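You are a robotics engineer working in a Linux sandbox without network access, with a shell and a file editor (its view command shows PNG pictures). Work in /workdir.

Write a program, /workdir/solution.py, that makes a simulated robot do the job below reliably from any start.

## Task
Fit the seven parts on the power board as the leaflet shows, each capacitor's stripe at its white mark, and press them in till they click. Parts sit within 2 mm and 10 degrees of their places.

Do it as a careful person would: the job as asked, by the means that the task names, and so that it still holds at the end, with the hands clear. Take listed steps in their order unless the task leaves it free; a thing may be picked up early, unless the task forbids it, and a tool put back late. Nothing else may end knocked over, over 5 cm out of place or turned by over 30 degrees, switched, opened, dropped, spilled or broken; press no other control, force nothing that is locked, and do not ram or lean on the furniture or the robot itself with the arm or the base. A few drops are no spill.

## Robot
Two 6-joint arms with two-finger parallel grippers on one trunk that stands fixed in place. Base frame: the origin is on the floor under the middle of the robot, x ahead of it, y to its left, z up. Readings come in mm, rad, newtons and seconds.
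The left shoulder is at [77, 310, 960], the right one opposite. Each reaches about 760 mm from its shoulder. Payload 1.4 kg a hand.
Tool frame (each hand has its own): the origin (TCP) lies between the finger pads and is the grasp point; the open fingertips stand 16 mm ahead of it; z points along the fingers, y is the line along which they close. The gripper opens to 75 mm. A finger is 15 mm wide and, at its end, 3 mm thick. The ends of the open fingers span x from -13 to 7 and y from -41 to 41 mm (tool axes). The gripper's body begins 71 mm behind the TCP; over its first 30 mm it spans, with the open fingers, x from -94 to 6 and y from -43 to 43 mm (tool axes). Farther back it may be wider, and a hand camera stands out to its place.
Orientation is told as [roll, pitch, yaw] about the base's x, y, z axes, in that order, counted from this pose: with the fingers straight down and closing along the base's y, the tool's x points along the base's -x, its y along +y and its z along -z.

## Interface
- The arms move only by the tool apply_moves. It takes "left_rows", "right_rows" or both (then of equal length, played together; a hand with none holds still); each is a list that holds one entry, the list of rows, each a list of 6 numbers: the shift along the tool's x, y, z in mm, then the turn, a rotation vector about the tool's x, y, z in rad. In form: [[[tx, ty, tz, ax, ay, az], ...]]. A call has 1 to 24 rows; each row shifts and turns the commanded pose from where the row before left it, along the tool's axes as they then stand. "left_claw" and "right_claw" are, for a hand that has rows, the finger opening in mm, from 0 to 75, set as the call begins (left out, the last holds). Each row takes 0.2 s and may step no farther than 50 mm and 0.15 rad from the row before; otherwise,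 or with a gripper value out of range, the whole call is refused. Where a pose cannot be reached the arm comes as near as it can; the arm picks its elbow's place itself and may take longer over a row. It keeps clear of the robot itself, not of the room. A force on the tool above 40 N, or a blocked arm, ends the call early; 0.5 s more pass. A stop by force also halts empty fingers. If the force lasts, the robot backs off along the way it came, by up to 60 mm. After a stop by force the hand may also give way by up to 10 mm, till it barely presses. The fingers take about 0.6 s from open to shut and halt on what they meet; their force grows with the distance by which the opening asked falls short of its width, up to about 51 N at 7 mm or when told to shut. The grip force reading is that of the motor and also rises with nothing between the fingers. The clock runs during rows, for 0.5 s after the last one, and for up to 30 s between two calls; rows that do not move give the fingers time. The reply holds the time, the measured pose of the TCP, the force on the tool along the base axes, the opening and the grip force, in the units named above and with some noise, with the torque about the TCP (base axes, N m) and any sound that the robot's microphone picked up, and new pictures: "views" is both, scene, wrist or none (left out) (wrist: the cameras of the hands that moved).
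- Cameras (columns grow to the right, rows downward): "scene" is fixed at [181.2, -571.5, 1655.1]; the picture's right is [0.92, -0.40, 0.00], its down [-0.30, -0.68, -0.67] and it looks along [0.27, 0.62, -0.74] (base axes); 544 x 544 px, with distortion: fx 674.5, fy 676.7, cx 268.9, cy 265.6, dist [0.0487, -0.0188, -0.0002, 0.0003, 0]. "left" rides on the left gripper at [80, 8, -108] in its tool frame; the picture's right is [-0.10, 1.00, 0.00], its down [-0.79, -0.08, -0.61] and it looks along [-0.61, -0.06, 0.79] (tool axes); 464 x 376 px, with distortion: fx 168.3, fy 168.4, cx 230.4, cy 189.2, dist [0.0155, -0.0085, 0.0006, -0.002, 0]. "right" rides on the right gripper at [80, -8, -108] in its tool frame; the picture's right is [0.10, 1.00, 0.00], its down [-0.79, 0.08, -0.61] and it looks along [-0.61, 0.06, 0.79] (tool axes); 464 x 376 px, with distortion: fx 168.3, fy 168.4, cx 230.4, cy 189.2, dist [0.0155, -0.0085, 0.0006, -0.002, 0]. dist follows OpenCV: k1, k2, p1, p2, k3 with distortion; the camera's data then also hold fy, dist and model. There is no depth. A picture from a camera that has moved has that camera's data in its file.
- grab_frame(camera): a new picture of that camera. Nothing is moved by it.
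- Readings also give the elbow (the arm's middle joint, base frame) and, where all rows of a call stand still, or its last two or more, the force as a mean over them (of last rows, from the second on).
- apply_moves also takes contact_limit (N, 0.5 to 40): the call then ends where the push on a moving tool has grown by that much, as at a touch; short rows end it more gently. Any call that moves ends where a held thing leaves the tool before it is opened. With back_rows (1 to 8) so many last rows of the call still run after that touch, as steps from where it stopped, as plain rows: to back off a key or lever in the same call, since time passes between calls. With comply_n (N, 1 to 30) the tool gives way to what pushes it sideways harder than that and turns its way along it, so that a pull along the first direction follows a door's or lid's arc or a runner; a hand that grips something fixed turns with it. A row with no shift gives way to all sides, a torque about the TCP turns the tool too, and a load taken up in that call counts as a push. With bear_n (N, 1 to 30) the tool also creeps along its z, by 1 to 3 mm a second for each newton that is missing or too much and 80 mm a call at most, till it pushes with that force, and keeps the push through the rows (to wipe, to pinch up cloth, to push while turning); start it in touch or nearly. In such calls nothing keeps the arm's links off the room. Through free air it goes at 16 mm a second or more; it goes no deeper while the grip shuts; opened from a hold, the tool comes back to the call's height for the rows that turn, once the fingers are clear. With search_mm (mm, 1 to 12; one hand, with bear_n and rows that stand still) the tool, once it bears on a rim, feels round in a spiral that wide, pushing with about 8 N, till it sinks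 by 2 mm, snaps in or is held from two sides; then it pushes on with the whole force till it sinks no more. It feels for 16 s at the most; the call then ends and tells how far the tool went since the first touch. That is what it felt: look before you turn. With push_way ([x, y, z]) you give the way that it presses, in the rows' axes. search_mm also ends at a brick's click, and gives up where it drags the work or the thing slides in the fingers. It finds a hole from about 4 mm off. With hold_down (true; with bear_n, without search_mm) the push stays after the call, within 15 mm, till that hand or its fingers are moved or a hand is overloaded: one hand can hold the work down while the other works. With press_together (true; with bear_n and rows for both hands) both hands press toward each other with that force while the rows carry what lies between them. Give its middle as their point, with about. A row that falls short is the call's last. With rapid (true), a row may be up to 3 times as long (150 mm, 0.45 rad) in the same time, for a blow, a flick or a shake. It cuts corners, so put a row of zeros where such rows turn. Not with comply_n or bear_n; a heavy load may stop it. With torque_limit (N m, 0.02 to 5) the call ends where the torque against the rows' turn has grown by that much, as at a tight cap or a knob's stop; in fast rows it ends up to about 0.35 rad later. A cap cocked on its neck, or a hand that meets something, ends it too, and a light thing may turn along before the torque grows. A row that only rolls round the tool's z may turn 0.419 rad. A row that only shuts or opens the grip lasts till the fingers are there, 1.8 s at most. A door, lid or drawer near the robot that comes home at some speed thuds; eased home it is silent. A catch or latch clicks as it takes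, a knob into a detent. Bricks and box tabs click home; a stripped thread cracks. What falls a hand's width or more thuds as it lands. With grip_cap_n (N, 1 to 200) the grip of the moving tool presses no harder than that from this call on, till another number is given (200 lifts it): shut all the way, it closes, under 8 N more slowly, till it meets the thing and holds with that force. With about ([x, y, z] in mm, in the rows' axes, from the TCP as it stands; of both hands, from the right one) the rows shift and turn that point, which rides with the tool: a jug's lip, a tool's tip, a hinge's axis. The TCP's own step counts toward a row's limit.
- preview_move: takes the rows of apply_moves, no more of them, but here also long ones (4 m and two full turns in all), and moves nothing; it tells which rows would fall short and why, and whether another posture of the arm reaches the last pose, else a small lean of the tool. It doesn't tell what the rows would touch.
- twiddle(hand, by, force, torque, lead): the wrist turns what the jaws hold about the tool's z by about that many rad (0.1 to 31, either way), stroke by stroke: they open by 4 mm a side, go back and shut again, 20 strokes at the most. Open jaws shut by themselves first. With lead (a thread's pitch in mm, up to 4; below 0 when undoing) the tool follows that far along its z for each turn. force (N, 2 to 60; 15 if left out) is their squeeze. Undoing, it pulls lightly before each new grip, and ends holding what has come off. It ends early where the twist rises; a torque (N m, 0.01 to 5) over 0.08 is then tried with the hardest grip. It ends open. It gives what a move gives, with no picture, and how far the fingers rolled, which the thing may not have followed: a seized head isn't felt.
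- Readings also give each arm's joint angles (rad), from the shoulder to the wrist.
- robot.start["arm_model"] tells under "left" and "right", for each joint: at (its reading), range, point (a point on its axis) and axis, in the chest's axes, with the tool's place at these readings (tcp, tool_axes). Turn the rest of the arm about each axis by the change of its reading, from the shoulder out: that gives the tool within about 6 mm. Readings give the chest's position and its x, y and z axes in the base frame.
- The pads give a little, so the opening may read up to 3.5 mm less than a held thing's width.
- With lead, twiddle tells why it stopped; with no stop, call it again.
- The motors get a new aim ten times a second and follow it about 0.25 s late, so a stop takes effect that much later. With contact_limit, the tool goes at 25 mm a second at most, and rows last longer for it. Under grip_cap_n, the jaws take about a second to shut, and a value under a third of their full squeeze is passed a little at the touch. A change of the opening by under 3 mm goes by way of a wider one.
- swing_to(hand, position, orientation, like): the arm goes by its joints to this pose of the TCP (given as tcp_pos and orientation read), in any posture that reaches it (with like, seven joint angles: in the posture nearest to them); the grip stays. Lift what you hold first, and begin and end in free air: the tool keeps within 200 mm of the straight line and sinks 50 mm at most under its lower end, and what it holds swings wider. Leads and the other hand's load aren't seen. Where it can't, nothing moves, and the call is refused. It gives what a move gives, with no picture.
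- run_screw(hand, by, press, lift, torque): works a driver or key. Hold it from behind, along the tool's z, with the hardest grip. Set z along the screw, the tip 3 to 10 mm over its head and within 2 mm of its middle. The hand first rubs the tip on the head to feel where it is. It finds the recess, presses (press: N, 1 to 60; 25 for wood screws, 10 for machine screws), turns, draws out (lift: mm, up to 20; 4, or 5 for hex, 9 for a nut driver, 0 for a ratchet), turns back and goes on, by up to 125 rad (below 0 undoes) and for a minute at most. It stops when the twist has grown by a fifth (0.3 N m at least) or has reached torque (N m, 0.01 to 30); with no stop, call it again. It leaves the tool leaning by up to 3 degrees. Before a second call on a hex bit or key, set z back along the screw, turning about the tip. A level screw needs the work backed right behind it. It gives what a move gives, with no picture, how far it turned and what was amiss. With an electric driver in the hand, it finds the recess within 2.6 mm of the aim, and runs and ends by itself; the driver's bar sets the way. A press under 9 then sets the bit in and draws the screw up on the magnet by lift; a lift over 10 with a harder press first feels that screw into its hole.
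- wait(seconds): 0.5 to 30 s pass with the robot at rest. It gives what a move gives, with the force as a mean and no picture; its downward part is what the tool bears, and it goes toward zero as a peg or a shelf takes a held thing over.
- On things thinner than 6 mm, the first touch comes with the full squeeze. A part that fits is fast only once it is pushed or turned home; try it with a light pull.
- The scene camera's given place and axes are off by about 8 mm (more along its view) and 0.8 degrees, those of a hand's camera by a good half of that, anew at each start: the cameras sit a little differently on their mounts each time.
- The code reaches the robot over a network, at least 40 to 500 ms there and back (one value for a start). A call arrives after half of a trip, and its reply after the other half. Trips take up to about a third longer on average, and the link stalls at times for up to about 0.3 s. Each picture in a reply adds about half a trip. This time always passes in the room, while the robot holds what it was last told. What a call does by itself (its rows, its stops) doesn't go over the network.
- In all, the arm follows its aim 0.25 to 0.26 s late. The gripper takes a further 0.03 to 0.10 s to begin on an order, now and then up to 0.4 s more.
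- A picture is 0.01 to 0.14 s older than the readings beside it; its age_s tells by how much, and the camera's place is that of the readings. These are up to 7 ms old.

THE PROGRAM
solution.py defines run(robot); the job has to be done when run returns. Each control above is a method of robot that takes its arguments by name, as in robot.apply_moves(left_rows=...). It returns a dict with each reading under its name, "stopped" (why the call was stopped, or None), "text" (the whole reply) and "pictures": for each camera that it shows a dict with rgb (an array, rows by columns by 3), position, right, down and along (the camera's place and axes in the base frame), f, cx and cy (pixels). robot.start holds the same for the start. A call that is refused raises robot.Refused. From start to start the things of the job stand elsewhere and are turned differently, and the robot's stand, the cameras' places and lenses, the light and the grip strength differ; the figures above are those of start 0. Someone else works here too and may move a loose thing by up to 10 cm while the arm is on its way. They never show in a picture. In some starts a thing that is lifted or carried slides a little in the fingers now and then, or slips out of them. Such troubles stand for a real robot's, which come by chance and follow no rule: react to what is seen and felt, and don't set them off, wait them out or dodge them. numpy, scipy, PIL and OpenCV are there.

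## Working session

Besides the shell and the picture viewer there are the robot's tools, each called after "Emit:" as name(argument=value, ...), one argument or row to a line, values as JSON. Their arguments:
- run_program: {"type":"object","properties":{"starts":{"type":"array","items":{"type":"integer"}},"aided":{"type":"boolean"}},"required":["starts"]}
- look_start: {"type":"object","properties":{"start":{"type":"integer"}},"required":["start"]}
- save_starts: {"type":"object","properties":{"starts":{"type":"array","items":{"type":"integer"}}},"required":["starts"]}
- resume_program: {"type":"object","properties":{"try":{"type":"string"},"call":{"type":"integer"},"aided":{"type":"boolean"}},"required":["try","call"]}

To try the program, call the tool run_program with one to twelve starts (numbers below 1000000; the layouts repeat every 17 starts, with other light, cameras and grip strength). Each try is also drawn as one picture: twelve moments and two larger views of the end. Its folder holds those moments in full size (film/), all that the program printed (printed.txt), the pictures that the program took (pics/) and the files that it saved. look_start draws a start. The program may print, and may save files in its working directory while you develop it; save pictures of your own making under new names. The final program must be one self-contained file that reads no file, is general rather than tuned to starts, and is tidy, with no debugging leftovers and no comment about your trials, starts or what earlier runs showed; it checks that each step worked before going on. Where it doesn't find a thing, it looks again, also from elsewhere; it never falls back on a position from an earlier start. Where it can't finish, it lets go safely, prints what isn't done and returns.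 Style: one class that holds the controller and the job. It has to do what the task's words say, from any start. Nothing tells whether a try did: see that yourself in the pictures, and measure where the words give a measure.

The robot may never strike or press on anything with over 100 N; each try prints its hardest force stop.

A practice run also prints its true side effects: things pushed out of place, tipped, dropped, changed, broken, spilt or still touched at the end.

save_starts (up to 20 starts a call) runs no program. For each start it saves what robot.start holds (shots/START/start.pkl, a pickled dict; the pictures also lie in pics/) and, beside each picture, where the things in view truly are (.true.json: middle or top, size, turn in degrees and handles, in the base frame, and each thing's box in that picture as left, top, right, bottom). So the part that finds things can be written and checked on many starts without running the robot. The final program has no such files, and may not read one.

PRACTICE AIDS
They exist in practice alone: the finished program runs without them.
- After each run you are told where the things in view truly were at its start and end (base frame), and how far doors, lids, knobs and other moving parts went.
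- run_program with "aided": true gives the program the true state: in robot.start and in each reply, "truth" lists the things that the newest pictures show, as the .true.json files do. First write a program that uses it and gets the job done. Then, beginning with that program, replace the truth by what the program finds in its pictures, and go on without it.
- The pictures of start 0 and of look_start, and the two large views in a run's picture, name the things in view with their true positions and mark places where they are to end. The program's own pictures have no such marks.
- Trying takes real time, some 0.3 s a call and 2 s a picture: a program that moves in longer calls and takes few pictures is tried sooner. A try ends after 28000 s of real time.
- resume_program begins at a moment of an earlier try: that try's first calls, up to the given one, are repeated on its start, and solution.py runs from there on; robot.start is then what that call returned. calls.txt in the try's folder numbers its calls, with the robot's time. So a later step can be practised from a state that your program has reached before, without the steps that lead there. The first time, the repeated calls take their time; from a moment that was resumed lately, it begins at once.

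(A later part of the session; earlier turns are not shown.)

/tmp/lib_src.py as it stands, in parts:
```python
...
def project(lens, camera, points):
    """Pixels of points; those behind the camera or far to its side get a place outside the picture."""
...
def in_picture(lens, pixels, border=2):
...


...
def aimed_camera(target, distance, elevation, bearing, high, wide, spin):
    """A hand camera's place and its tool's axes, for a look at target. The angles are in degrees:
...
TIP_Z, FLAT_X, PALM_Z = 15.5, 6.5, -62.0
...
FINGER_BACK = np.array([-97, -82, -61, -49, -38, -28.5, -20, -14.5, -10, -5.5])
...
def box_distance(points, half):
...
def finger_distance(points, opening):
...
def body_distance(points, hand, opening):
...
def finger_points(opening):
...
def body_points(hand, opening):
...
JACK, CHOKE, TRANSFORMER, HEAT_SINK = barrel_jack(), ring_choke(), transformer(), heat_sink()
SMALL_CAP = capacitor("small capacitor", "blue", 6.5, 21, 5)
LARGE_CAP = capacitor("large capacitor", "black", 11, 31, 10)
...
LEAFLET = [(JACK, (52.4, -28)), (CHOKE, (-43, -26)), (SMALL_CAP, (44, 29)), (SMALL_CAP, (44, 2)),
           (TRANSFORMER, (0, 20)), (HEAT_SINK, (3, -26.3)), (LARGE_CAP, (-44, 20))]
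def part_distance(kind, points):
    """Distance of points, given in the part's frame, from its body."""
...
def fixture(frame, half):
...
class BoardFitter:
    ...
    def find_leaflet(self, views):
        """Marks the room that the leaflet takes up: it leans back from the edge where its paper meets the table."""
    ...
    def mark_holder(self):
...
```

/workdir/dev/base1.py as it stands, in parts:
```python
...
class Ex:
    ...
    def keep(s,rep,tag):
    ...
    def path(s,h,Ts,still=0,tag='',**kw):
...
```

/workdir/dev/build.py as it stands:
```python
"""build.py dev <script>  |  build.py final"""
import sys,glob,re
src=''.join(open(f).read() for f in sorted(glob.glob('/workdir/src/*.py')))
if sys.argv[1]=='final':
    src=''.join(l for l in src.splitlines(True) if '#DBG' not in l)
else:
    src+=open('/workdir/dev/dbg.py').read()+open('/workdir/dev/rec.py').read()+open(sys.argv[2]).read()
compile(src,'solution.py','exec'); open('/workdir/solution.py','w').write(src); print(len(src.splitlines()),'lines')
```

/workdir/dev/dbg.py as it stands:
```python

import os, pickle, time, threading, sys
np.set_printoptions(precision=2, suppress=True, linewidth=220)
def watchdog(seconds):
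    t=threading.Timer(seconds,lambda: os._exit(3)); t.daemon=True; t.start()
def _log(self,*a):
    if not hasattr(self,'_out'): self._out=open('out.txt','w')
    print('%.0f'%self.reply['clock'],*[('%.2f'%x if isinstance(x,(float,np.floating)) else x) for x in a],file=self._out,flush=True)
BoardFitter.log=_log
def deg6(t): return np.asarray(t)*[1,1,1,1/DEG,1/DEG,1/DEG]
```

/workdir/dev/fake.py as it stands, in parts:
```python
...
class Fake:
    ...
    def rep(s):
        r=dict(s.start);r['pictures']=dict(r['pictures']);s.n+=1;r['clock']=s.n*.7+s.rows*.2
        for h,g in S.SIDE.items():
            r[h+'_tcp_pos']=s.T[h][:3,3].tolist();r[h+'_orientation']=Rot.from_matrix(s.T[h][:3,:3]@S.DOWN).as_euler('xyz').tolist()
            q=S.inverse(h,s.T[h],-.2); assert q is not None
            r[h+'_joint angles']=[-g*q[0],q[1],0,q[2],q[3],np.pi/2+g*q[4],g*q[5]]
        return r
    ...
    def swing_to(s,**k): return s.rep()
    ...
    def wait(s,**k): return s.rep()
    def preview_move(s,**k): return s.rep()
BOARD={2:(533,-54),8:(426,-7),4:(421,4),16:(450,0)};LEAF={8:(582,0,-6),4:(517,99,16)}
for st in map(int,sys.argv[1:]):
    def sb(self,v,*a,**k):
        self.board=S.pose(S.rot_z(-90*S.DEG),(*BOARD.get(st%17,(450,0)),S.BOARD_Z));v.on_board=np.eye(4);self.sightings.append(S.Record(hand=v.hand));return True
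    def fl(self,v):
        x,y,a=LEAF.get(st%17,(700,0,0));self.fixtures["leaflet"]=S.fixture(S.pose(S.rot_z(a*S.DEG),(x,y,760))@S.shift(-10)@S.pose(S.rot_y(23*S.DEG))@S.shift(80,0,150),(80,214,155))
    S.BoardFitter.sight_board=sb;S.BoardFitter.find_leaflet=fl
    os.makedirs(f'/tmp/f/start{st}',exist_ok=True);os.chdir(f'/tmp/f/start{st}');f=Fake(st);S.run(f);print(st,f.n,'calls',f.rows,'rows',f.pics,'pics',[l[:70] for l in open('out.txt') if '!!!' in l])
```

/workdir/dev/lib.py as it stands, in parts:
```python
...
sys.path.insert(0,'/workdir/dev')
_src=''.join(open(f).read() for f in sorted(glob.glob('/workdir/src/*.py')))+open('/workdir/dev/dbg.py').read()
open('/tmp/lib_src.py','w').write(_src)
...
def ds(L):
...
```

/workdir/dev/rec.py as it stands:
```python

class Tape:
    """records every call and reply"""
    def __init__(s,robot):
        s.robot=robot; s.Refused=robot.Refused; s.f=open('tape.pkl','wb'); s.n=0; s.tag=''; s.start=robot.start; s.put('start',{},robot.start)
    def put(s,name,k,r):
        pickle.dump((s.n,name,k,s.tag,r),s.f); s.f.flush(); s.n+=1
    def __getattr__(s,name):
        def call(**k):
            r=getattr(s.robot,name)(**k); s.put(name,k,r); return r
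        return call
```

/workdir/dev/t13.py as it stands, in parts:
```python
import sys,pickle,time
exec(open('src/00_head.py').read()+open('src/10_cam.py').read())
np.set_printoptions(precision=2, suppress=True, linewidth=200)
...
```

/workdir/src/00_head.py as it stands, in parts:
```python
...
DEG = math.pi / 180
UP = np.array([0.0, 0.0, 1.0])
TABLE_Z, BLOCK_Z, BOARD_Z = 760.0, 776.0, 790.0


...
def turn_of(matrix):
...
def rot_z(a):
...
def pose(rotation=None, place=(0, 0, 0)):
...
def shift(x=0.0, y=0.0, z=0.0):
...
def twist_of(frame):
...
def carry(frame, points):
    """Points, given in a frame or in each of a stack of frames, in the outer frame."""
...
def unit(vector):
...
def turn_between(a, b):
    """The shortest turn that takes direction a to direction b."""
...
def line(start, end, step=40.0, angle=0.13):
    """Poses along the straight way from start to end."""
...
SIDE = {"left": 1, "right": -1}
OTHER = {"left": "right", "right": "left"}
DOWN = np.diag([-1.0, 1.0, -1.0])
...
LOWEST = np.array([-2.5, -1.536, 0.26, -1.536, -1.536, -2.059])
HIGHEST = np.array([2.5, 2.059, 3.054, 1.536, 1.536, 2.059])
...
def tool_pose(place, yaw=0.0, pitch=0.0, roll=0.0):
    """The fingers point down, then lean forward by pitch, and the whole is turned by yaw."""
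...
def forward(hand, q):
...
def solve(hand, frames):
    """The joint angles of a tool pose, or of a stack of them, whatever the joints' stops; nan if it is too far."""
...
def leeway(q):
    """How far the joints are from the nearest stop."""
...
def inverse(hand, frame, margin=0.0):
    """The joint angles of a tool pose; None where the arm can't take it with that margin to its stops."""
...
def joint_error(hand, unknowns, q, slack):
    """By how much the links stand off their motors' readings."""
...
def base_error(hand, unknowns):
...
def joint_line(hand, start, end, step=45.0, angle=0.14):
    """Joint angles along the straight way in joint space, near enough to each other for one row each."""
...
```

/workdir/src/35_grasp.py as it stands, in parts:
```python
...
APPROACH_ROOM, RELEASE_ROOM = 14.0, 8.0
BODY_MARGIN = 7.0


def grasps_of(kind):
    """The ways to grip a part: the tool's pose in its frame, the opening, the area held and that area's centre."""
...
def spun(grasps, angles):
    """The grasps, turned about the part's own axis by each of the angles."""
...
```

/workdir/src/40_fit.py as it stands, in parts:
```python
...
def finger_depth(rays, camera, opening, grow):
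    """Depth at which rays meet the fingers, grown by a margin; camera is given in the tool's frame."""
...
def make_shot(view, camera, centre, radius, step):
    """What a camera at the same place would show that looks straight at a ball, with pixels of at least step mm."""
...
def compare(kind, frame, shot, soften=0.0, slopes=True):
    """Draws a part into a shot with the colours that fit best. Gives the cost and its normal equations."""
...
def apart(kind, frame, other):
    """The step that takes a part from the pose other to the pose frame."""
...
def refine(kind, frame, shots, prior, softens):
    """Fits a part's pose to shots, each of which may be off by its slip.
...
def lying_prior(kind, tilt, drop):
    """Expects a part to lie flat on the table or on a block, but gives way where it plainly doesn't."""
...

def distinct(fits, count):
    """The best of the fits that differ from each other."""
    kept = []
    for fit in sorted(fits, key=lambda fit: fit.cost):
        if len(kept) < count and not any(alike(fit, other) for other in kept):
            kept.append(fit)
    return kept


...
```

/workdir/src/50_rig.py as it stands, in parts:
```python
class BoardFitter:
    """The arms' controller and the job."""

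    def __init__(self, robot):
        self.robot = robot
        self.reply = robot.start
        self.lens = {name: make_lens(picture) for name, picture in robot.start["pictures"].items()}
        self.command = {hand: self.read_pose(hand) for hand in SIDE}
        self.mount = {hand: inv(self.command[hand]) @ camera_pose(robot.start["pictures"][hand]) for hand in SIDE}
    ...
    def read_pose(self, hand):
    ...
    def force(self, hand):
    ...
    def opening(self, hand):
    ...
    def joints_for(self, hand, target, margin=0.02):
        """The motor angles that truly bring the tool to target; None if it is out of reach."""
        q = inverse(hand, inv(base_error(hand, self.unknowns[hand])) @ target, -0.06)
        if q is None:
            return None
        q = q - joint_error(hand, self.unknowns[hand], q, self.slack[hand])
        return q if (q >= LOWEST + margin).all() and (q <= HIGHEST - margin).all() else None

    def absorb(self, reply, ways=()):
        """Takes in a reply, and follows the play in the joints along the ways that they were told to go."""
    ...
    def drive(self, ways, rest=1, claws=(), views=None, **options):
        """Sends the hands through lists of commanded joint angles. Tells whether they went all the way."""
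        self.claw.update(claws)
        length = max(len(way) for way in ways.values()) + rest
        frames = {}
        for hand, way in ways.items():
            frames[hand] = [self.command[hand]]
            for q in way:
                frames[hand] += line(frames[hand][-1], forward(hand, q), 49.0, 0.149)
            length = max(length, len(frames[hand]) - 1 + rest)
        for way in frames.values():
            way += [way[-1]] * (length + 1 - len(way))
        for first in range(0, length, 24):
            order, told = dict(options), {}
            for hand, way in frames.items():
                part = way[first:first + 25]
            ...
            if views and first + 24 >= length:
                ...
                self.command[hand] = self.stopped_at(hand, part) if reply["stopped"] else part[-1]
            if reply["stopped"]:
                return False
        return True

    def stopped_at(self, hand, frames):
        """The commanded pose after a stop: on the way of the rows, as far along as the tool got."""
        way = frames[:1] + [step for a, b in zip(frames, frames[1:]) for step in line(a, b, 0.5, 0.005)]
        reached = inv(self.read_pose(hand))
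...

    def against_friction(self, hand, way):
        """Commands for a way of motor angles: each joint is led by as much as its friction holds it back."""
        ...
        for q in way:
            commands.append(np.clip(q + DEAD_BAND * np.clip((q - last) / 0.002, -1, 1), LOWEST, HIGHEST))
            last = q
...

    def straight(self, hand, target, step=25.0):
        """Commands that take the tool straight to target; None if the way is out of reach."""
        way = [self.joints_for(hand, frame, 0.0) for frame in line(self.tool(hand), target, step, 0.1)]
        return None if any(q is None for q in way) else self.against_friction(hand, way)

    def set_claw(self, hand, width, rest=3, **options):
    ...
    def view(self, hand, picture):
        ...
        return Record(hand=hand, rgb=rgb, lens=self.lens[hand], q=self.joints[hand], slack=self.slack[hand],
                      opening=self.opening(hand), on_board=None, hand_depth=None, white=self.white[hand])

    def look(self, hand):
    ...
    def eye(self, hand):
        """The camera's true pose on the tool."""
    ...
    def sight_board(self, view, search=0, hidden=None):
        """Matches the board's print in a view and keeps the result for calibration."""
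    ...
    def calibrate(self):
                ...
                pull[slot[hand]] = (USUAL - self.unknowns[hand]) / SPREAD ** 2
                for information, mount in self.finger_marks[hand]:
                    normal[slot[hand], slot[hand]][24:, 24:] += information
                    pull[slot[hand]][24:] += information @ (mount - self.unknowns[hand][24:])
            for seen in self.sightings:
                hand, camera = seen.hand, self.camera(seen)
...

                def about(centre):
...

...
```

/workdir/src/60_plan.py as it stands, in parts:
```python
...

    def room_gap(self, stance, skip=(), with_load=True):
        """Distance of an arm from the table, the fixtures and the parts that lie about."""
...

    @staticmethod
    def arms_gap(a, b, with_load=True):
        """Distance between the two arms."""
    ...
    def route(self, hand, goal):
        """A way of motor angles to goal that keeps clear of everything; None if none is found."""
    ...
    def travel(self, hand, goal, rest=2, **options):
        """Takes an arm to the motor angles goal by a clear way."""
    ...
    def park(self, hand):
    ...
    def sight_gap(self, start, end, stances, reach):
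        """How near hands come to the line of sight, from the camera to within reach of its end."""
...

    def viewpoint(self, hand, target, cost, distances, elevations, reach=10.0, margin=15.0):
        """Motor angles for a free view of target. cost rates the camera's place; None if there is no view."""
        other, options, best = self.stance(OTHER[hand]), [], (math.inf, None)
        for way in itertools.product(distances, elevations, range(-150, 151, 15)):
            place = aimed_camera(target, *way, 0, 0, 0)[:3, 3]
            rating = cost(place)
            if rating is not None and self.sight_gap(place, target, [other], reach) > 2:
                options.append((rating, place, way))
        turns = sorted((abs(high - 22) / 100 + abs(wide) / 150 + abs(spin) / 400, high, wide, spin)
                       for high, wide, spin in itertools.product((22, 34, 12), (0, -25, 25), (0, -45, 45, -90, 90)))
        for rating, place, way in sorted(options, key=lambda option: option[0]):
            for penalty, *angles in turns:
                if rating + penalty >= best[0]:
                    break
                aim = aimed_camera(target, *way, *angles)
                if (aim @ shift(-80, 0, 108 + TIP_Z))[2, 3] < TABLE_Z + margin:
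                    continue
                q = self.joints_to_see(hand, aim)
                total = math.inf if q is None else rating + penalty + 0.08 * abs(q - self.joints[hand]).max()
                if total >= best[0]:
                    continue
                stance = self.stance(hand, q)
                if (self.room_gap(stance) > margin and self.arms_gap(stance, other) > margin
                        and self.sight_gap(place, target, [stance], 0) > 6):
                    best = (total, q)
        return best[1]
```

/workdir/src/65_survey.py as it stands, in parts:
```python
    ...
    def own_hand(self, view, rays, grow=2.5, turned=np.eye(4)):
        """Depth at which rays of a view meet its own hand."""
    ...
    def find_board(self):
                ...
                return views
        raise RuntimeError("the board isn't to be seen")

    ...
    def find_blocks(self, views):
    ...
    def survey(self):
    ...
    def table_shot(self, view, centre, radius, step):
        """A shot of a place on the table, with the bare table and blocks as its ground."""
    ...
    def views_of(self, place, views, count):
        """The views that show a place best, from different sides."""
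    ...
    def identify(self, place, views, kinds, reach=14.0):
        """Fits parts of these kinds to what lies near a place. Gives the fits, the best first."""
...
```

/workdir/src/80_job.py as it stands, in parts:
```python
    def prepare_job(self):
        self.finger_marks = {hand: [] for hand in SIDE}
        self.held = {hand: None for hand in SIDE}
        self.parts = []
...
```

```bash
cd /workdir; python3 - <<'E'
s=open('src/50_rig.py').read()
s=s.replace('''        q = inverse(hand, inv(base_error(hand, self.unknowns[hand])) @ target, -0.06)
        if q is None:
            return None
        q = q - joint_error(hand, self.unknowns[hand], q, self.slack[hand])
        return q if (q >= LOWEST + margin).all() and (q <= HIGHEST - margin).all() else None
''','''        q = inverse(hand, inv(base_error(hand, self.unknowns[hand])) @ target, -0.1)
        if q is None:
            return None
        q = q - joint_error(hand, self.unknowns[hand], q, self.slack[hand])
        return q if leeway(q) >= margin else None

    def rough_joints(self, hand, targets):
        return solve(hand, inv(base_error(hand, self.unknowns[hand])) @ targets) - self.unknowns[hand][:6]
''')
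s=s.replace('''            if reply["stopped"]:
                return False
        return True
''','''            if "out of reach" in reply["text"]:
                for hand in frames:
                    self.let_rest(hand)
                return False
            if reply["stopped"]:
                return False
        return True

    def let_rest(self, hand):
        """Makes the measured pose the commanded one, so that the arm stops pressing."""
        self.command[hand] = self.read_pose(hand)
        try:
            self.absorb(self.robot.swing_to(hand=hand, position=self.reply[hand + "_tcp_pos"],
                                            orientation=self.reply[hand + "_orientation"],
                                            like=self.reply[hand + "_joint angles"]))
        except self.robot.Refused as refusal:
            print(f"The {hand} arm can't be eased: {refusal}")
''')
s=s.replace('''        way = frames[:1] + [step''','''        if "is now the measured one" in self.reply["text"]:
            return self.read_pose(hand)
        way = frames[:1] + [step''')
s=s.replace('''    def against_friction(self, hand, way):''','''    def against_friction(self, hand, way, lead=0.0):''')
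s=s.replace('''np.clip((q - last) / 0.002, -1, 1), LOWEST, HIGHEST))''','''np.clip((q - last) / 0.002, -1, 1) + lead, LOWEST, HIGHEST))''')
s=s.replace('''    def straight(self, hand, target, step=25.0):
        """Commands that take the tool straight to target; None if the way is out of reach."""
        way = [self.joints_for(hand, frame, 0.0) for frame in line(self.tool(hand), target, step, 0.1)]
        return None if any(q is None for q in way) else self.against_friction(hand, way)
''','''    def joints_along(self, hand, frames):
        way = [self.joints_for(hand, frame, 0.0) for frame in frames]
        if any(q is None for q in way):
            raise Mishap(f"the {hand} hand can't reach its aim")
        return way

    def straight(self, hand, target, step=12.0, rest=1, **options):
        """Takes the tool straight to target. Tells whether it went all the way."""
        way = self.joints_along(hand, line(self.tool(hand), target, step, 0.1))
        return self.drive({hand: self.against_friction(hand, way)}, rest, **options)

    def approach(self, hand, target, back, tolerance, lead=0.0, tries=4, least=0.0, **options):
        """Brings the tool to target from the place that lies by back from it. Gives the lead that this takes.

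        The joints stick and slip alike each time, so a miss is made up for by backing off and coming again."""
        for _ in range(tries):
            start, end = self.joints_along(hand, [pose(None, back) @ target, target])
            run = np.copysign(np.maximum(abs(end - start), least), end - start)
            count = math.ceil(norm(back) / 7)
            way = joint_line(hand, self.joints[hand], end - run, 12.0, 0.1) + [end - run * k / count for k in range(count, -1, -1)]
            self.drive({hand: self.against_friction(hand, way, lead)}, 1, **options)
            miss = self.joints_along(hand, [target])[0] - self.joints[hand]
            self.log("  approach", hand, deg6(np.r_[self.tool(hand)[:3, 3] - target[:3, 3], turn_of(self.tool(hand) @ inv(target))]), np.rint(miss * 1e3), np.rint(run * 1e3), self.force(hand))  #DBG
            lead = lead + np.clip(miss, -0.012, 0.012)
            if norm(self.tool(hand)[:3, 3] - target[:3, 3]) < tolerance:
                break
        return lead
''')
s=s.replace('''opening=self.opening(hand), on_board=None, hand_depth=None, white=self.white[hand])''','''opening=self.opening(hand), on_board=None, white=self.white[hand],
                      other=inv(self.tool(hand)) @ self.tool(OTHER[hand]), other_opening=self.opening(OTHER[hand]))''')
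s=s.replace('''class BoardFitter:''','''class Mishap(Exception):
    """A step that didn't work."""


class BoardFitter:''')
s=s.replace('''                for information, mount in self.finger_marks[hand]:
                    normal[slot[hand], slot[hand]][24:, 24:] += information
                    pull[slot[hand]][24:] += information @ (mount - self.unknowns[hand][24:])
''','')
open('src/50_rig.py','w').write(s)

s=open('src/60_plan.py').read()
s=s.replace('RuntimeError','Mishap')
old=s[s.index('    def room_gap('):s.index('    @staticmethod')]
new='''    def fixed_gap(self, points):
        """Distance of points from the table and the fixtures."""
        return np.min([points[..., 2] - TABLE_Z] + [box_distance(points @ box.back[:3, :3].T + box.back[:3, 3], box.half)
                                                    for box in self.fixtures.values()], 0)

    def parts_near(self, place, skip=None):
        return [part for part in self.parts if part.pose is not None and part is not skip
                and norm(part.pose[:3, 3] - place) < 200]

    def hand_gaps(self, hand, tools, opening, skip=None, body_margin=0.0):
        """Distance of a hand, in each of a stack of poses, from all that lies and stands about."""
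        body = carry(tools, body_points(hand, opening))
        gaps = [self.fixed_gap(carry(tools, finger_points(opening))), self.fixed_gap(body) - body_margin,
                body[..., 0] - TRUNK_X]
        for part in self.parts_near(tools[0, :3, 3], skip):
            local = carry(inv(tools) @ part.pose, part.kind.points)
            gaps += [finger_distance(local, opening), body_distance(local, hand, opening) - body_margin]
        return np.hstack(gaps).min(1)

    def room_gap(self, stance):
        """Distance of an arm and its load from all that lies and stands about."""
        gaps = [self.hand_gaps(stance.hand, stance.tool[None], stance.opening), self.fixed_gap(stance.balls) - stance.radii]
        if len(stance.load):
            gaps += [self.fixed_gap(stance.load)] + [part_distance(part.kind, carry(inv(part.pose), stance.load))
                                                     for part in self.parts_near(stance.tool[:3, 3])]
        return np.hstack(gaps).min()

'''
s=s.replace(old,new)
old=s[s.index('    def viewpoint('):]
new='''    def viewpoint(self, hand, target, cost, distances, elevations, reach=10.0, margin=15.0):
        """Motor angles for a free view of target. cost rates the camera's place; None if there is no view."""
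        other, options = self.stance(OTHER[hand]), []
        turns = np.array(list(itertools.product((22, 34, 12), (0, -25, 25), (0, -45, 45, -90, 90))))
        penalties = abs(turns - (22, 0, 0)) @ (1 / 100, 1 / 150, 1 / 400)
        ahead = inv(aimed_camera(np.zeros(3), 0, 0, 0, 37.6, 0, 0))
        turns = np.array([ahead @ aimed_camera(np.zeros(3), 0, 0, 0, *angles) for angles in turns])
        for way in itertools.product(distances, elevations, range(-150, 151, 15)):
            aim = aimed_camera(target, *way, 37.6, 0, 0)
            rating = cost(aim[:3, 3])
            if rating is not None and self.sight_gap(aim[:3, 3], target, [other], reach) > 2:
                tools = aim @ turns @ pose(None, -self.eye(hand)[:3, 3])
                q = self.rough_joints(hand, tools)
                totals = rating + penalties + 0.08 * abs(q - self.joints[hand]).max(1)
                usable = (leeway(q) > 0.07) & (tools[:, 2, 3] > TABLE_Z + TIP_Z + margin)
                options += zip(totals[usable], tools[usable])
        for _, tool in sorted(options, key=lambda option: option[0])[:600]:
            q = self.joints_for(hand, tool)
            if q is not None:
                stance = self.stance(hand, q)
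                if (self.room_gap(stance) > margin and self.arms_gap(stance, other) > margin
                        and self.sight_gap((tool @ self.eye(hand))[:3, 3], target, [stance], 0) > 6):
                    return q
        return None

'''
s=s.replace(old,new)
open('src/60_plan.py','w').write(s)
s=open('src/65_survey.py').read().replace('RuntimeError','Mishap');open('src/65_survey.py','w').write(s)
s=open('src/00_head.py').read().replace('TABLE_Z, BLOCK_Z, BOARD_Z = 760.0, 776.0, 790.0','TABLE_Z, BLOCK_Z, BOARD_Z = 760.0, 776.0, 790.0\nTRUNK_X = 140.0');open('src/00_head.py','w').write(s)

s=open('src/40_fit.py').read()
s=s.replace('''def distinct(fits, count):''','''def centred(kind, grip, grasp):
    """A part's pose in the hand, once the fingers have brought it to their middle and squared it up."""
    way = grip[1, :3] * (1, 1, 0) if kind.round else grasp["tool"][:3, 1]
    centre = carry(grip, grasp["centre"])
    return pose(turn_between(grip[:3, :3] @ way, (0, 1, 0)), centre * (1, 0, 1)) @ pose(None, -centre) @ grip


def holding_prior(kind, grip, slide, tilt, spin):
    """Expects a part near a pose in the hand; the fingers leave it free to slide and tilt between them."""
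    spread = np.diag(np.square([slide, 0.6, slide, 0.012, tilt, 0.012]))
    spread[3:, 3:] += kind.round * spin ** 2 * np.outer(grip[:3, 2], grip[:3, 2])
    trust = inv(spread)
    return lambda frame: (apart(kind, frame, grip), trust)


def distinct(fits, count):''')
open('src/40_fit.py','w').write(s)
E
cat > src/70_hold.py <<'E'

    # ------------------------------------------------------------ choosing grasps

    def grasp_costs(self, hand, frame, grasps, room, back, skip=None):
        """Rates grasps on a part at frame, with the fingers open by room; inf where they can't be taken.

        The tool must also be able to stand back by that shift, or along its own axis if back is a number."""
        tools, costs = frame @ grasps["tool"], np.full(len(grasps), np.inf)
        lean = np.arccos(np.clip(-tools[:, 2, 2], -1, 1))
        q = self.rough_joints(hand, tools)
        far = self.rough_joints(hand, tools @ shift(z=-back) if np.isscalar(back) else pose(None, back) @ tools)
        margin = np.minimum(leeway(q), leeway(far))
        tips = carry(tools, np.array([(FLAT_X, 0, TIP_Z), (FINGER_BACK[-1], 0, TIP_Z)]))
        usable = (lean < 57 * DEG) & (margin > 0.09) & (np.minimum(q, far)[:, 2] > 0.5) & (self.fixed_gap(tips).min(1) > 1)
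        for width in np.unique(grasps["width"][usable]):
            some = usable & (grasps["width"] == width)
            gaps = self.hand_gaps(hand, tools[some], round(width + room), skip, BODY_MARGIN)
            costs[some] = (np.where(gaps > 1.2, 2 / np.maximum(gaps, 1), np.inf) + (lean[some] / (45 * DEG)) ** 2
                           + 40 / grasps["area"][some] + 0.06 / margin[some] + 0.15 / (q[some, 2] - 0.3))
        return costs

    def pick_options(self, part, hand):
        kind, grasps = part.kind, self.grasps[part.kind.name]
        if kind.round and abs(part.pose[2, 2]) > 0.9:
            grasps = spun(grasps, np.arange(0, 180, 22.5) * DEG)
        elif kind.round:
            grasps = spun(grasps, [math.atan2(part.pose[2, 0], -part.pose[2, 1])])
        grasps = grasps[((part.pose[2, :3] @ grasps["tool"][:, :3, 2:])[:, 0] < -0.5)
                        & (abs(grasps["tool"][:, :3, 1] @ part.pose[2, :3]) < 0.3)]
        costs = self.grasp_costs(hand, part.pose, grasps, APPROACH_ROOM, STAND_OFF, part)
        return grasps[costs < np.inf], costs[costs < np.inf]

    def seats(self, part):
        """The poses in which a part sits right on the board."""
        return [self.board @ shift(*part.place) @ pose(rot_z(spin)) for spin in (0, math.pi)[:1 + part.kind.half_turn]]

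    def seat_costs(self, part, hand, grasps):
        """Rates grasps for setting a part into the board. Gives the costs and the seat that each is best for."""
        kind, tools = part.kind, grasps["tool"]
        offset = (grasps["centre"] - kind.tips.mean(0)) * (1, 1, 0)
        lever = norm(np.cross(offset, tools[:, :3, 1]), axis=1)
        extra = (lever / 4) ** 2 + kind.round * (1 + tools[:, 1, 0]) * 0.6
        costs = np.array([self.grasp_costs(hand, seat, grasps, RELEASE_ROOM, HOVER * UP, part) + extra
                          for seat in self.seats(part)])
        return costs.min(0), costs.argmin(0)

    # ------------------------------------------------------------ a part in the hand

    def hand_shot(self, hand, view, step=0.5):
        """A shot of the part that a hand holds, in that hand's tool frame."""
        held = self.held[hand]
        camera = self.eye(hand) if view.hand == hand else inv(view.other) @ self.eye(view.hand)
        kind = held.part.kind
        shot = make_shot(view, camera, carry(held.grip, kind.middle), kind.radius + 9, step)
        shot.cover = np.minimum(self.own_hand(view, shot.rays, 0.8, shot.turned), finger_depth(
            shot.rays, inv(view.other) @ self.eye(view.hand) @ shot.turned, view.other_opening, 2.0))
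        shot.slip = 0.1 if view.hand == hand else 2.5
        return shot

    def fit_in_hand(self, hand, views):
        held = self.held[hand]
        kind, shots = held.part.kind, [self.hand_shot(hand, view) for view in views]
        starts = [held.grip @ pose(rot_z(spin * DEG)) for spin in ((0, -40, 40) if kind.round else (0,))]
        fits = [refine(kind, start, shots, holding_prior(kind, start, 2.0, 0.06, 0.4), (2, 1, 0.5, 0, 0)) for start in starts]
        fit = min(fits, key=lambda fit: fit.cost)
        self.log("in hand", kind.name, deg6(apart(kind, fit.pose, held.grip)), "sd", deg6(np.sqrt(np.diag(fit.spread))), "miss", fit.miss, fit.area, fit.cost, fit.slips[1:])  #DBG
        self.keep("hand", hand, views, held.grip, fit.pose, kind.name, held.grasp)  #DBG
        held.grip = fit.pose
        return fit

    def confirm(self, part, view):
        """Checks in a new view that a part still lies in its place, and refines that place."""
        kind = part.kind
        centre = carry(part.pose, kind.middle)
        views = [view] + [old for old, _, _ in self.views_of(centre, part.views, 2)]
        shots = [self.table_shot(one, centre, kind.radius + 9, 0.65) for one in views]
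        for shot in shots:
            shot.slip = 0.3 if shot.view is view else 2.0
        fit = refine(kind, part.pose, shots, lying_prior(kind, 0.02, 1.0), (2, 1, 0.5, 0, 0))
        alone = compare(kind, pose(None, fit.slips[0]) @ fit.pose, shots[0], slopes=False)
        self.log("confirm", kind.name, deg6(apart(kind, fit.pose, part.pose)), "miss", fit.miss, alone.miss, alone.area, alone.cost)  #DBG
        part.pose = fit.pose
        return True

    def close_on(self, hand, width):
        """Shuts the fingers, gently at first. Tells whether they hold a thing of this width."""
        self.set_claw(hand, 0, 5, grip_cap_n=6)
        self.set_claw(hand, 0, 2, grip_cap_n=200)
        self.log("closed", hand, self.opening(hand), width, self.reply[hand + "_gripper_force"], self.force(hand))  #DBG
        return abs(self.opening(hand) + 1.3 - width) < 2.5

    def pick(self, part, hand, grasp):
        target = part.pose @ grasp["tool"]
        self.claw[hand] = grasp["width"] + APPROACH_ROOM
        self.travel(hand, self.joints_along(hand, [target @ shift(z=-STAND_OFF)])[0], views="wrist")
        self.confirm(part, self.look(hand))
        target = part.pose @ grasp["tool"]
        back = -18 * target[:3, 2]
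        lead = self.approach(hand, target @ shift(z=-10), back, 1.5, tries=2, least=self.least)
        self.approach(hand, target, back, 1.5, lead, 2, least=self.least)
        if not self.close_on(hand, grasp["width"]):
            self.set_claw(hand, grasp["width"] + APPROACH_ROOM)
            self.straight(hand, target @ shift(z=-STAND_OFF))
            raise Mishap(f"the fingers didn't find the {part.kind.name}")
        self.held[hand] = Record(part=part, grasp=grasp, grip=centred(part.kind, inv(self.tool(hand)) @ part.pose, grasp))
        part.pose = None
        start = self.tool(hand)
        self.straight(hand, shift(z=12) @ start, 3, views="wrist")
        self.fit_in_hand(hand, [self.look(hand)])
        self.straight(hand, shift(z=HOVER) @ start)
E
python3 - <<'E'
s=open('/workdir/src/35_grasp.py').read().replace('BODY_MARGIN = 7.0','BODY_MARGIN = 7.0\nSTAND_OFF, HOVER = 34.0, 45.0');open('/workdir/src/35_grasp.py','w').write(s)
s=open('/workdir/src/80_job.py').read().replace('        self.finger_marks = {hand: [] for hand in SIDE}\n','        self.least = 0.0\n        self.grasps = {kind.name: grasps_of(kind) for kind in (JACK, CHOKE, SMALL_CAP, TRANSFORMER, HEAT_SINK, LARGE_CAP)}\n');open('/workdir/src/80_job.py','w').write(s)
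s=open('/workdir/dev/dbg.py').read()
s+='''def _keep(self,what,*a):
    import copy
    def slim(x):
        if isinstance(x,list): return [slim(y) for y in x]
        if isinstance(x,Record) and hasattr(x,'lens'): x=copy.copy(x);x.lens=None
        return x
    with open('keep.pkl','ab') as o: pickle.dump((what,self.reply['clock'],dict(self.unknowns),self.board,*map(slim,a)),o)
BoardFitter.keep=_keep
def extra(f): return [l for l in f.reply['text'].split('\\n') if not l.startswith(('left_','right_','chest','clock','right joints','left joints'))] or ''
'''
open('/workdir/dev/dbg.py','w').write(s)
E
cat > dev/p6.py <<'E'
def motion_test(f,t):
    h='right';g=np.random.default_rng(1)
    for k in SIDE: f.park(k)
    for n in range(14):
        T=tool_pose((g.uniform(360,520),g.uniform(-250,50),860),g.uniform(-40,70)*DEG,g.uniform(10,45)*DEG) if n%3 else tool_pose((370,g.uniform(-40,40),900),g.uniform(30,80)*DEG,g.uniform(50,80)*DEG)@pose(rot_z(g.uniform(-1,1)))
        if f.joints_for(h,T,.15) is None: continue
        for least in (0,np.array([8,12,12,16,20,25])*1e-3):
            back=-18*T[:3,2] if n%2 else 18*UP
            f.log('CASE',n,np.any(least));f.travel(h,f.joints_for(h,pose(None,2*back)@T))
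            lead=f.approach(h,pose(None,back*.55)@T,back,0,tries=2,least=least);f.approach(h,T,back,0,lead,3,least=least)
def preview_test(f,t):
    g=np.random.default_rng(2);out=[]
    for k in SIDE: f.park(k)
    t0=time.time()
    for T in (forward('left',f.rest_joints['left']),tool_pose((370,10,900),-50*DEG,60*DEG),tool_pose((430,0,860),-10*DEG,20*DEG)):
        f.claw.update(left=20,right=30);f.travel('left',f.joints_for('left',T));f.set_claw('right',30);other=f.stance('left');n=0
        for _ in range(20000):
            q=g.uniform(LOWEST,HIGHEST);s=f.stance('right',q) if forward('right',q)[2,3]>800 and abs(q[0])<1.5 else None
            if s is None or s.tool[2,3]>1100 or s.points[:,0].min()<160: continue
            gap=f.arms_gap(s,other)
            if not 0<gap<50: continue
            r=f.robot.preview_move(right_rows=[[twist_of(inv(f.command['right'])@forward('right',q)).tolist()]]);out.append((f.joints['left'],q,gap,r['text']));n+=1
            if n<3: f.log(gap,r['text'],[k for k in r])
            if n>=45: break
    pickle.dump(out,open('prev.pkl','wb'));f.log('preview time',time.time()-t0)
def close_views(f,h,C):
    seen=[];V=[]
    for c in sorted(C,key=lambda c:c[0]):
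        for n in range(3):
            B=[unit((p-c)[:2]) for p,cam in seen if norm(p-c)<175 and in_picture(f.lens[h],project(f.lens[h],cam,c),25).all()]
            spread=max([np.arccos(np.clip(a@b,-1,1)) for a in B for b in B]+[0])
            if len(B)>=2 and spread>80*DEG: break
            q=f.viewpoint(h,c,lambda p:norm(p-c)/70+max([unit((p-c)[:2])@b for b in B]+[-1]),(100,120,145,170),(40,52,64))
            if q is None: break
            f.travel(h,q,views='wrist');V.append(f.look(h));cam=f.camera(V[-1]);seen.append((cam[:3,3],cam))
    return V
def insert(f,t,h,part,mode):
    held=f.held[h];o=OTHER[h];gr=held.grasp.copy();gr['tool']=inv(held.grip);c,k=f.seat_costs(part,h,np.array([gr]));seat=f.seats(part)[k[0]];rel=inv(f.board)@seat
    f.travel(h,f.joints_along(h,[shift(z=HOVER)@seat@inv(held.grip)])[0]);f.straight(h,shift(z=16)@seat@inv(held.grip),views='wrist');v=f.look(h);f.sight_board(v);f.fit_in_hand(h,[v])
    B=f.camera(v)@inv(v.on_board) if v.on_board is not None else f.board;seat=B@rel;own=held.grip
    c=carry(f.tool(h)@held.grip,part.kind.middle)-(0,0,4);ray=unit((f.camera(v)[:3,3]-c)[:2])
    q=f.viewpoint(o,c,lambda p:norm(p-c)/70+abs(unit((p-c)[:2])@ray),(100,130,160),(20,30,42),reach=6)
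    if q is not None and f.route(o,q):
        f.travel(o,q,views='wrist');w=f.look(o);f.sight_board(w)
        if w.on_board is not None and v.on_board is not None: w.other=f.eye(o)@inv(w.on_board)@v.on_board@inv(f.eye(h))
        fit=f.fit_in_hand(h,[v,w]);f.log('observer says',deg6(twist_of(inv(own)@pose(None,-0*fit.slips[1])@fit.pose)),'slip in part',own[:3,:3].T@fit.slips[1]);held.grip=own
    else: f.log('no observer')
    def where(): return deg6(twist_of(inv(seat)@f.tool(h)@held.grip))
    def both(tag):
        f.drive({h:[],o:[]},1,views='wrist');f.keep(tag,h,[f.look(h),f.look(o)],held.grip,inv(f.board)@seat,part.kind.name)
    for attempt in range(2):
        f.approach(h,shift(z=9)@seat@inv(held.grip),14*UP,1.0,least=f.least);f.log('above',where())
        down=(f.command[h][:3,:3].T@(0,0,-1.)).tolist();f.heard=''
        if mode==0:
            f.drive({h:[]},4,bear_n=20,search_mm=4,push_way=down);f.log('SEARCH',where(),f.force(h),f.opening(h),extra(f))
        else:
            f.straight(h,shift(z=-6)@seat@inv(held.grip),4);f.log('touch',where(),f.force(h))
            f.drive({h:[]},4,bear_n=(12,25)[mode-1],search_mm=3,push_way=down);f.log('SEARCH',where(),f.force(h),f.opening(h),extra(f))
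        f.let_rest(h);f.log('rest',where(),f.force(h));both('after')
        if not f.heard and where()[2]<3:
            f.drive({h:[]},8,bear_n=30,push_way=down);f.log('BEAR',where(),f.force(h),f.opening(h),extra(f));f.let_rest(h)
        if f.heard: break
        f.straight(h,shift(z=16)@seat@inv(held.grip),5,views='wrist');f.log('up',where(),f.force(h),extra(f));v=f.look(h);f.sight_board(v);f.fit_in_hand(h,[v])
    if not f.heard: f.straight(h,shift(z=2)@seat@inv(held.grip),5)
    f.set_claw(h,held.grasp['width']+RELEASE_ROOM);f.straight(h,shift(z=HOVER)@f.tool(h),views='wrist');part.pose=seat;f.held[h]=None
def run(robot):
    watchdog(2400)
    st=int(os.getcwd().split('start')[-1]);t=Tape(robot);f=BoardFitter(t);truth={}
    if st==200: return motion_test(f,t)
    if st==201: return preview_test(f,t)
    for x in json.load(open('/workdir/dev/truth.json'))[str(st%17)]: truth[(x['name'],tuple(x['centre']))]=x
    views=f.survey();f.find_blocks(views);del f.fixtures['unseen parts']
    for k,(n,c) in enumerate(truth): f.fixtures[k]=fixture(shift(*c),(25,25,24))
    todo=list(LEAFLET)
    for h,s in SIDE.items():
        f.park(OTHER[h]);V=close_views(f,h,[np.array(c) for n,c in truth if c[1]*s>0]);views+=V
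        for (n,c),x in truth.items():
            if c[1]*s<0: continue
            step=[z for z in todo if z[0].name==n][0];todo.remove(step);F=f.identify(np.array(c,float),V,[step[0]],16)
            if x['tilt']==0: F=[g for g in F if g.pose[2,2]>.9]
            if not F: f.log('!!! none',n);continue
            f.log(n,carry(F[0].pose,(0,0,(step[0].height-5)/2))-c,x['tilt'],x['yaw'],turn_of(F[0].pose)/DEG,[int(g.cost) for g in F])
            f.parts.append(Record(kind=step[0],place=step[1],pose=F[0].pose,views=V,order=LEAFLET.index(step),up=x['tilt']==0))
    f.find_blocks(views[-14:])
    for k in range(len(truth)): del f.fixtures[k]
    f.least=np.array([8,12,12,16,20,25])*1e-3*(st%2)
    for n,part in enumerate(sorted([p for p in f.parts if p.up],key=lambda p:p.order)):
        best=(np.inf,);t0=time.time()
        for h in SIDE:
            G,c=f.pick_options(part,h)
            if len(G):
                c=c+f.seat_costs(part,h,G)[0]
                if c.min()<best[0]: best=(c.min(),h,G[c.argmin()])
        f.log('=====',part.kind.name,best[:2],time.time()-t0)
        if best[0]==np.inf: continue
        h=best[1];f.log('grasp',best[2]['tool'][:3].T,best[2]['area'])
        try:
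            f.park(OTHER[h]);f.pick(part,h,best[2]);insert(f,t,h,part,(n+st)%3)
        except Mishap as e:
            f.log('!!!',e)
            if f.held[h]: break
    f.log('cpu',time.process_time())
E
sed -i 's/^import os, pickle, time, threading, sys/import os, pickle, time, threading, sys, json/' dev/dbg.py
cd dev; cat > /tmp/q.py <<'E'
import sys; sys.path.insert(0,'/workdir/dev')
from lib import *
D={}
for L in range(17):
    t=pickle.load(open(f'/tmp/ds{L}.pkl','rb'))[5];D[L]=t;print(L,len(t),end='; ')
json.dump(D,open('/workdir/dev/truth.json','w'));print(D[16][:2])
E
OMP_NUM_THREADS=1 timeout 100 python3 /tmp/q.py
```

```text
0 7; 1 7; 2 7; 3 7; 4 7; 5 7; 6 7; 7 7; 8 7; 9 7; 10 7; 11 7; 12 7; 13 7; 14 7; 15 7; 16 7; [{'name': 'barrel jack', 'centre': [494.0, -244.0, 779.0], 'size': [22.0, 13.0, 16.0], 'yaw': -76.0, 'tilt': 0, 'foot_top_z': [771.0, 787.0]}, {'name': 'ring choke', 'centre': [507.0, 200.0, 786.0], 'size': [22.0, 14.0, 29.0], 'yaw': -84.0, 'tilt': 0, 'foot_top_z': [771.0, 800.0]}]
```

```bash
cd /workdir; python3 - <<'E'
s=open('dev/fake.py').read()
s=s.replace("    def preview_move(s,**k): return s.rep()\n","    def preview_move(s,**k): return s.rep()\n")
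s=s.replace("r['clock']=s.n*.7+s.rows*.2\n","r['clock']=s.n*.7+s.rows*.2;r['stopped']=None\n")
s=s.replace("    S.BoardFitter.sight_board=sb;","""    def ident(self,place,views,kinds,reach=0):
        x=min(json.load(open('/workdir/dev/truth.json'))[str(st%17)],key=lambda x:np.linalg.norm(x['centre']-place));k=kinds[0]
        return [S.Record(kind=k,cost=0,pose=S.pose(S.rot_z(x['yaw']*S.DEG),(*x['centre'][:2],776)))]
    def fb(self,v): pass
    S.BoardFitter.identify=ident;S.BoardFitter.find_blocks=fb;S.BoardFitter.close_on=lambda *a:True
    if not hasattr(S,'_r'):
        S._r=S.refine
        def rf(kind,frame,*a):
            r=S._r(kind,frame,*a);r.pose=frame;return r
        S.refine=rf
    S.BoardFitter.sight_board=sb;""")
s=s.replace("v.on_board=np.eye(4);","v.on_board=np.linalg.inv(self.board)@self.camera(v);").replace("self.board=S.pose(S.rot_z(-90*S.DEG),(*BOARD.get(st%17,(450,0)),S.BOARD_Z));v.on","self.board=S.pose(S.rot_z(-90*S.DEG),(*BOARD.get(st%17,(450,0)),S.BOARD_Z));v.on")
open('dev/fake.py','w').write(s)
E
python3 dev/build.py dev dev/p6.py; time OMP_NUM_THREADS=1 timeout 400 python3 dev/fake.py 200 201 16; grep -vE "approach|sight" /tmp/f/start16/out.txt | cut -c1-200 | head -60; tail -3 /tmp/f/start201/out.txt | cut -c1-200
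```

```text
1838 lines
200 170 calls 1196 rows 0 pics []
201 131 calls 53 rows 0 pics []
16 234 calls 1630 rows 82 pics []
98 ring choke [ 0.   0.  -0.6] 0 -84.00 [  0.   0. -84.] [0]
98 transformer [ 0.   0.  -0.1] 0 -84.00 [  0.   0. -84.] [0]
98 heat sink [ 0.  0. -1.] 0 -84.00 [  0.   0. -84.] [0]
135 barrel jack [0. 0. 0.] 0 -76.00 [  0.   0. -76.] [0]
135 small capacitor [ 0.  0. -1.] 0 -76.00 [  0.   0. -76.] [0]
135 small capacitor [ 0.  0. -1.] 0 14.00 [ 0.  0. 14.] [0]
135 large capacitor [ 0.  0. -1.] 0 -166.00 [   0.    0. -166.] [0]
135 ===== barrel jack (np.float64(2.3874781107671392), 'right') 0.30
135 grasp [[ 1.  -0.   0. ]
 [-0.  -1.  -0. ]
 [ 0.   0.  -1. ]
 [-2.   0.  18.5]] 81.82
144 confirm barrel jack [0. 0. 0. 0. 0. 0.] miss 0.21 0.41 594 1468.94
151 in hand barrel jack [0. 0. 0. 0. 0. 0.] sd [0.87 0.2  1.29 0.68 2.47 0.64] miss 0.55 686 16.99 []
157 in hand barrel jack [0. 0. 0. 0. 0. 0.] sd [0.87 0.2  1.29 0.68 2.47 0.64] miss 0.55 686 16.99 []
157 no observer
160 above [ 0.13 -0.17  8.57 -0.05 -0.04 -0.02]
162 touch [  2.1   -2.59 -13.51  -0.62  -0.5    0.01] [ 0.6 -0.2  0.3]
164 SEARCH [  2.1   -2.59 -13.51  -0.62  -0.5    0.01] [ 0.6 -0.2  0.3] 75.00 
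164 rest [  2.1   -2.59 -13.51  -0.62  -0.5    0.01] [ 0.6 -0.2  0.3]
168 BEAR [  2.1   -2.59 -13.51  -0.62  -0.5    0.01] [ 0.6 -0.2  0.3] 75.00 
170 up [-1.6   1.97 23.18  0.57  0.46 -0.  ] [ 0.6 -0.2  0.3] 
170 in hand barrel jack [0. 0. 0. 0. 0. 0.] sd [0.87 0.2  1.29 0.68 2.47 0.64] miss 0.55 686 16.99 []
174 above [ 0.13 -0.15  8.57 -0.05 -0.04 -0.  ]
176 touch [  2.1   -2.59 -13.51  -0.62  -0.5    0.  ] [ 0.6 -0.2  0.3]
177 SEARCH [  2.1   -2.59 -13.51  -0.62  -0.5    0.  ] [ 0.6 -0.2  0.3] 75.00 
178 rest [  2.1   -2.59 -13.51  -0.62  -0.5    0.  ] [ 0.6 -0.2  0.3]
181 BEAR [  2.1   -2.59 -13.51  -0.62  -0.5    0.  ] [ 0.6 -0.2  0.3] 75.00 
184 up [-1.6   1.97 23.18  0.57  0.46 -0.  ] [ 0.6 -0.2  0.3] 
184 in hand barrel jack [0. 0. 0. 0. 0. 0.] sd [0.87 0.2  1.29 0.68 2.47 0.64] miss 0.55 686 16.99 []
189 ===== ring choke (np.float64(1.5334676782923364), 'left') 0.26
189 grasp [[-1.   0.  -0. ]
 [ 0.   1.   0. ]
 [ 0.   0.  -1. ]
 [-2.5  0.  22.5]] 162.20
196 confirm ring choke [0. 0. 0. 0. 0. 0.] miss 0.10 0.08 614 950.78
204 in hand ring choke [0. 0. 0. 0. 0. 0.] sd [1.   0.35 1.5  0.67 2.65 0.67] miss 0.06 790 146.69 []
209 in hand ring choke [0. 0. 0. 0. 0. 0.] sd [1.   0.35 1.5  0.67 2.65 0.67] miss 0.06 790 146.69 []
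209 no observer
213 above [-0.13 -0.18  8.57 -0.05  0.04  0.03]
215 touch [ -2.08  -2.53 -13.63  -0.62   0.51  -0.01] [-0.6 -0.3  0. ]
216 SEARCH [ -2.08  -2.53 -13.63  -0.62   0.51  -0.01] [-0.6 -0.3  0. ] 74.80 
217 rest [ -2.08  -2.53 -13.63  -0.62   0.51  -0.01] [-0.6 -0.3  0. ]
220 BEAR [ -2.08  -2.53 -13.63  -0.62   0.51  -0.01] [-0.6 -0.3  0. ] 74.80 
223 up [ 1.57  1.91 23.28  0.56 -0.46  0.  ] [-0.6 -0.3  0. ] 
223 in hand ring choke [0. 0. 0. 0. 0. 0.] sd [1.   0.35 1.5  0.67 2.65 0.67] miss 0.06 790 146.69 []
227 above [-0.13 -0.15  8.57 -0.05  0.04  0.  ]
229 touch [ -2.08  -2.53 -13.63  -0.62   0.51  -0.  ] [-0.6 -0.3  0. ]
230 SEARCH [ -2.08  -2.53 -13.63  -0.62   0.51  -0.  ] [-0.6 -0.3  0. ] 74.80 
231 rest [ -2.08  -2.53 -13.63  -0.62   0.51  -0.  ] [-0.6 -0.3  0. ]
234 BEAR [ -2.08  -2.53 -13.63  -0.62   0.51  -0.  ] [-0.6 -0.3  0. ] 74.80 
237 up [ 1.57  1.91 23.28  0.56 -0.46  0.  ] [-0.6 -0.3  0. ] 
237 in hand ring choke [0. 0. 0. 0. 0. 0.] sd [1.   0.35 1.5  0.67 2.65 0.67] miss 0.06 790 146.69 []
242 ===== small capacitor (np.float64(2.688595917427096), 'right') 1.54
242 grasp [[ 0.   -0.97 -0.26]
 [-1.    0.    0.  ]
 [ 0.    0.26 -0.97]
 [ 0.   -2.36 21.25]] 54.21
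248 confirm small capacitor [0. 0. 0. 0. 0. 0.] miss 0.20 0.35 539 1178.21
255 in hand small capacitor [  0.     0.     0.   -10.35  -0.   -38.64] sd [0.99 0.27 1.38 1.07 2.22 3.12] miss 0.20 676 -172.86 []
chest position: [0.2, 0.0, 959.9]
chest axes: [[1.0, 0.0, 0.0], [0.0, 1.0, 0.0], [0.0, 0.0, 1.0]] ['stopped', 'text', 'clock', 'left_tcp_pos', 'left_orientation', 'left_ft_force', 'left_moment', 'left_grip_width', 'left_gripper_force'
71 preview time 20.65
real	1m26.181s
user	1m23.449s
sys	0m2.224s
```

```bash
cd /workdir; sed -i 's/(20,30,42),reach=6)/(20,30,42,54),reach=20,margin=12)/' dev/p6.py; python3 dev/build.py dev dev/p6.py; OMP_NUM_THREADS=1 timeout 400 python3 dev/fake.py 16; grep -E "observer|=====" /tmp/f/start16/out.txt | cut -c1-200
```

```text
1838 lines
16 236 calls 1668 rows 83 pics []
135 ===== barrel jack (np.float64(2.3874781107671392), 'right') 0.33
157 no observer
189 ===== ring choke (np.float64(1.5334676782923364), 'left') 0.28
209 no observer
242 ===== small capacitor (np.float64(2.688595917427096), 'right') 1.31
266 observer says [ 0. -0.  0.  0.  0.  0.] slip in part [ 0.6  -2.19  0.57]
288 ===== small capacitor (np.float64(2.7378827960251493), 'right') 1.01
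317 no observer
350 ===== transformer (np.float64(1.7257567004751144), 'left') 0.11
369 no observer
402 ===== heat sink (np.float64(3.2207320090219174), 'left') 0.06
419 no observer
440 ===== large capacitor (np.float64(2.498700498722471), 'right') 0.79
466 observer says [ 0.  0.  0.  0. -0. 40.] slip in part [ 1.81 -0.06  0.62]
```

```bash
cd /workdir; cat > /tmp/q.py <<'E'
import sys; sys.path.insert(0,'/workdir/dev')
from lib import *
f,V=ds(16);f.mark_holder();f.find_leaflet(V[2:12]);print(f.board[:3,3])
h='left';o='right';T=f.board@shift(0,20,16)@pose(DOWN@rot_z(0),(0,0,25));T=tool_pose(T[:3,3],0,15*DEG);f.joints[h]=f.joints_for(h,T);f.claw[h]=30;f.joints[o]=f.rest_joints[o]
c=T[:3,3]-(0,0,17);ray=np.array([-1.,0])
import collections;C=collections.Counter()
rg,ag,sg=f.room_gap,f.arms_gap,f.sight_gap
def w(n,g,lim):
    def x(*a):
        r=g(*a);C[n,bool(r>lim)]+=1;return r
    return x
f.room_gap=w('room',rg,12);f.arms_gap=w('arms',ag,12);f.sight_gap=w('sight',sg,2)
t=time.time();q=f.viewpoint(o,c,lambda p:norm(p-c)/70+abs(unit((p-c)[:2])@ray),(100,130,160),(20,30,42,54),reach=20,margin=12);print(q,C,time.time()-t)
E
OMP_NUM_THREADS=1 timeout 100 python3 /tmp/q.py
```

```text
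[524.6  -52.82 790.  ]Traceback (most recent call last):
  File "/tmp/q.py", line 13, in <module>
    t=time.time();q=f.viewpoint(o,c,lambda p:norm(p-c)/70+abs(unit((p-c)[:2])@ray),(100,130,160),(20,30,42,54),reach=20,margin=12);print(q,C,time.time()-t)
                    ~~~~~~~~~~~^^^^^^^^^^^^^^^^^^^^^^^^^^^^^^^^^^^^^^^^^^^^^^^^^^^^^^^^^^^^^^^^^^^^^^^^^^^^^^^^^^^^^^^^^^^^^^^^^^^
  File "/tmp/lib_src.py", line 1382, in viewpoint
    other, options = self.stance(OTHER[hand]), []
                     ~~~~~~~~~~~^^^^^^^^^^^^^
  File "/tmp/lib_src.py", line 1269, in stance
    tool = true_pose(hand, self.unknowns[hand], q, self.slack[hand])
  File "/tmp/lib_src.py", line 199, in true_pose
    return base_error(hand, unknowns) @ forward(hand, q + joint_error(hand, unknowns, q, slack))
                                                          ~~~~~~~~~~~^^^^^^^^^^^^^^^^^^^^^^^^^^
  File "/tmp/lib_src.py", line 191, in joint_error
    return unknowns[:6] + unknowns[6:12] * gravity_torque(hand, q) + unknowns[12:18] * slack
                                           ~~~~~~~~~~~~~~^^^^^^^^^
  File "/tmp/lib_src.py", line 180, in gravity_torque
    points, axes, tool = chain(hand, q)
                         ~~~~~^^^^^^^^^
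  File "/tmp/lib_src.py", line 130, in chain
    yaw = rot_z(q[0])
                ~^^^
TypeError: 'NoneType' object is not subscriptable
```

```bash
cd /workdir; sed -i 's/0,15\*DEG);f.joints/-20*DEG,35*DEG);f.joints/' /tmp/q.py; OMP_NUM_THREADS=1 timeout 100 python3 /tmp/q.py; sed -i 's/ds(16)/ds(8)/' /tmp/q.py;  OMP_NUM_THREADS=1 timeout 100 python3 /tmp/q.py; python3 - <<'E'
import pickle,sys
sys.path.insert(0,'/workdir/dev')
from lib import *
for L in range(17):
    f,V=ds(L);print(L,f.board[:2,3].round(),round(turn_of(f.board)[2]/DEG),end=' | ')
E
```

```text
[524.6  -52.82 790.  ]
None Counter({('room', True): 407, ('arms', False): 407, ('room', False): 193, ('sight', False): 126, ('sight', True): 126}) 1.5001587867736816
[424.83  -8.47 790.  ]
None Counter({('room', True): 416, ('arms', False): 416, ('room', False): 184, ('sight', False): 126, ('sight', True): 126}) 1.4337141513824463
0 [478.  13.] -88 | 1 [424. -48.] -89 | 2 [523. -47.] -90 | 3 [472.  49.] -90 | 4 [420.   7.] -89 | 5 [471. 104.] -89 | 6 [470.  44.] -91 | 7 [435.  50.] -90 | 8 [425.  -8.] -91 | 9 [528. -50.] -90 | 10 [424.  55.] -89 | 11 [474.  40.] -91 | 12 [373. -51.] -91 | 13 [478.  48.] -90 | 14 [434.   3.] -90 | 15 [530.  52.] -90 | 16 [525. -53.] -90 | 
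```

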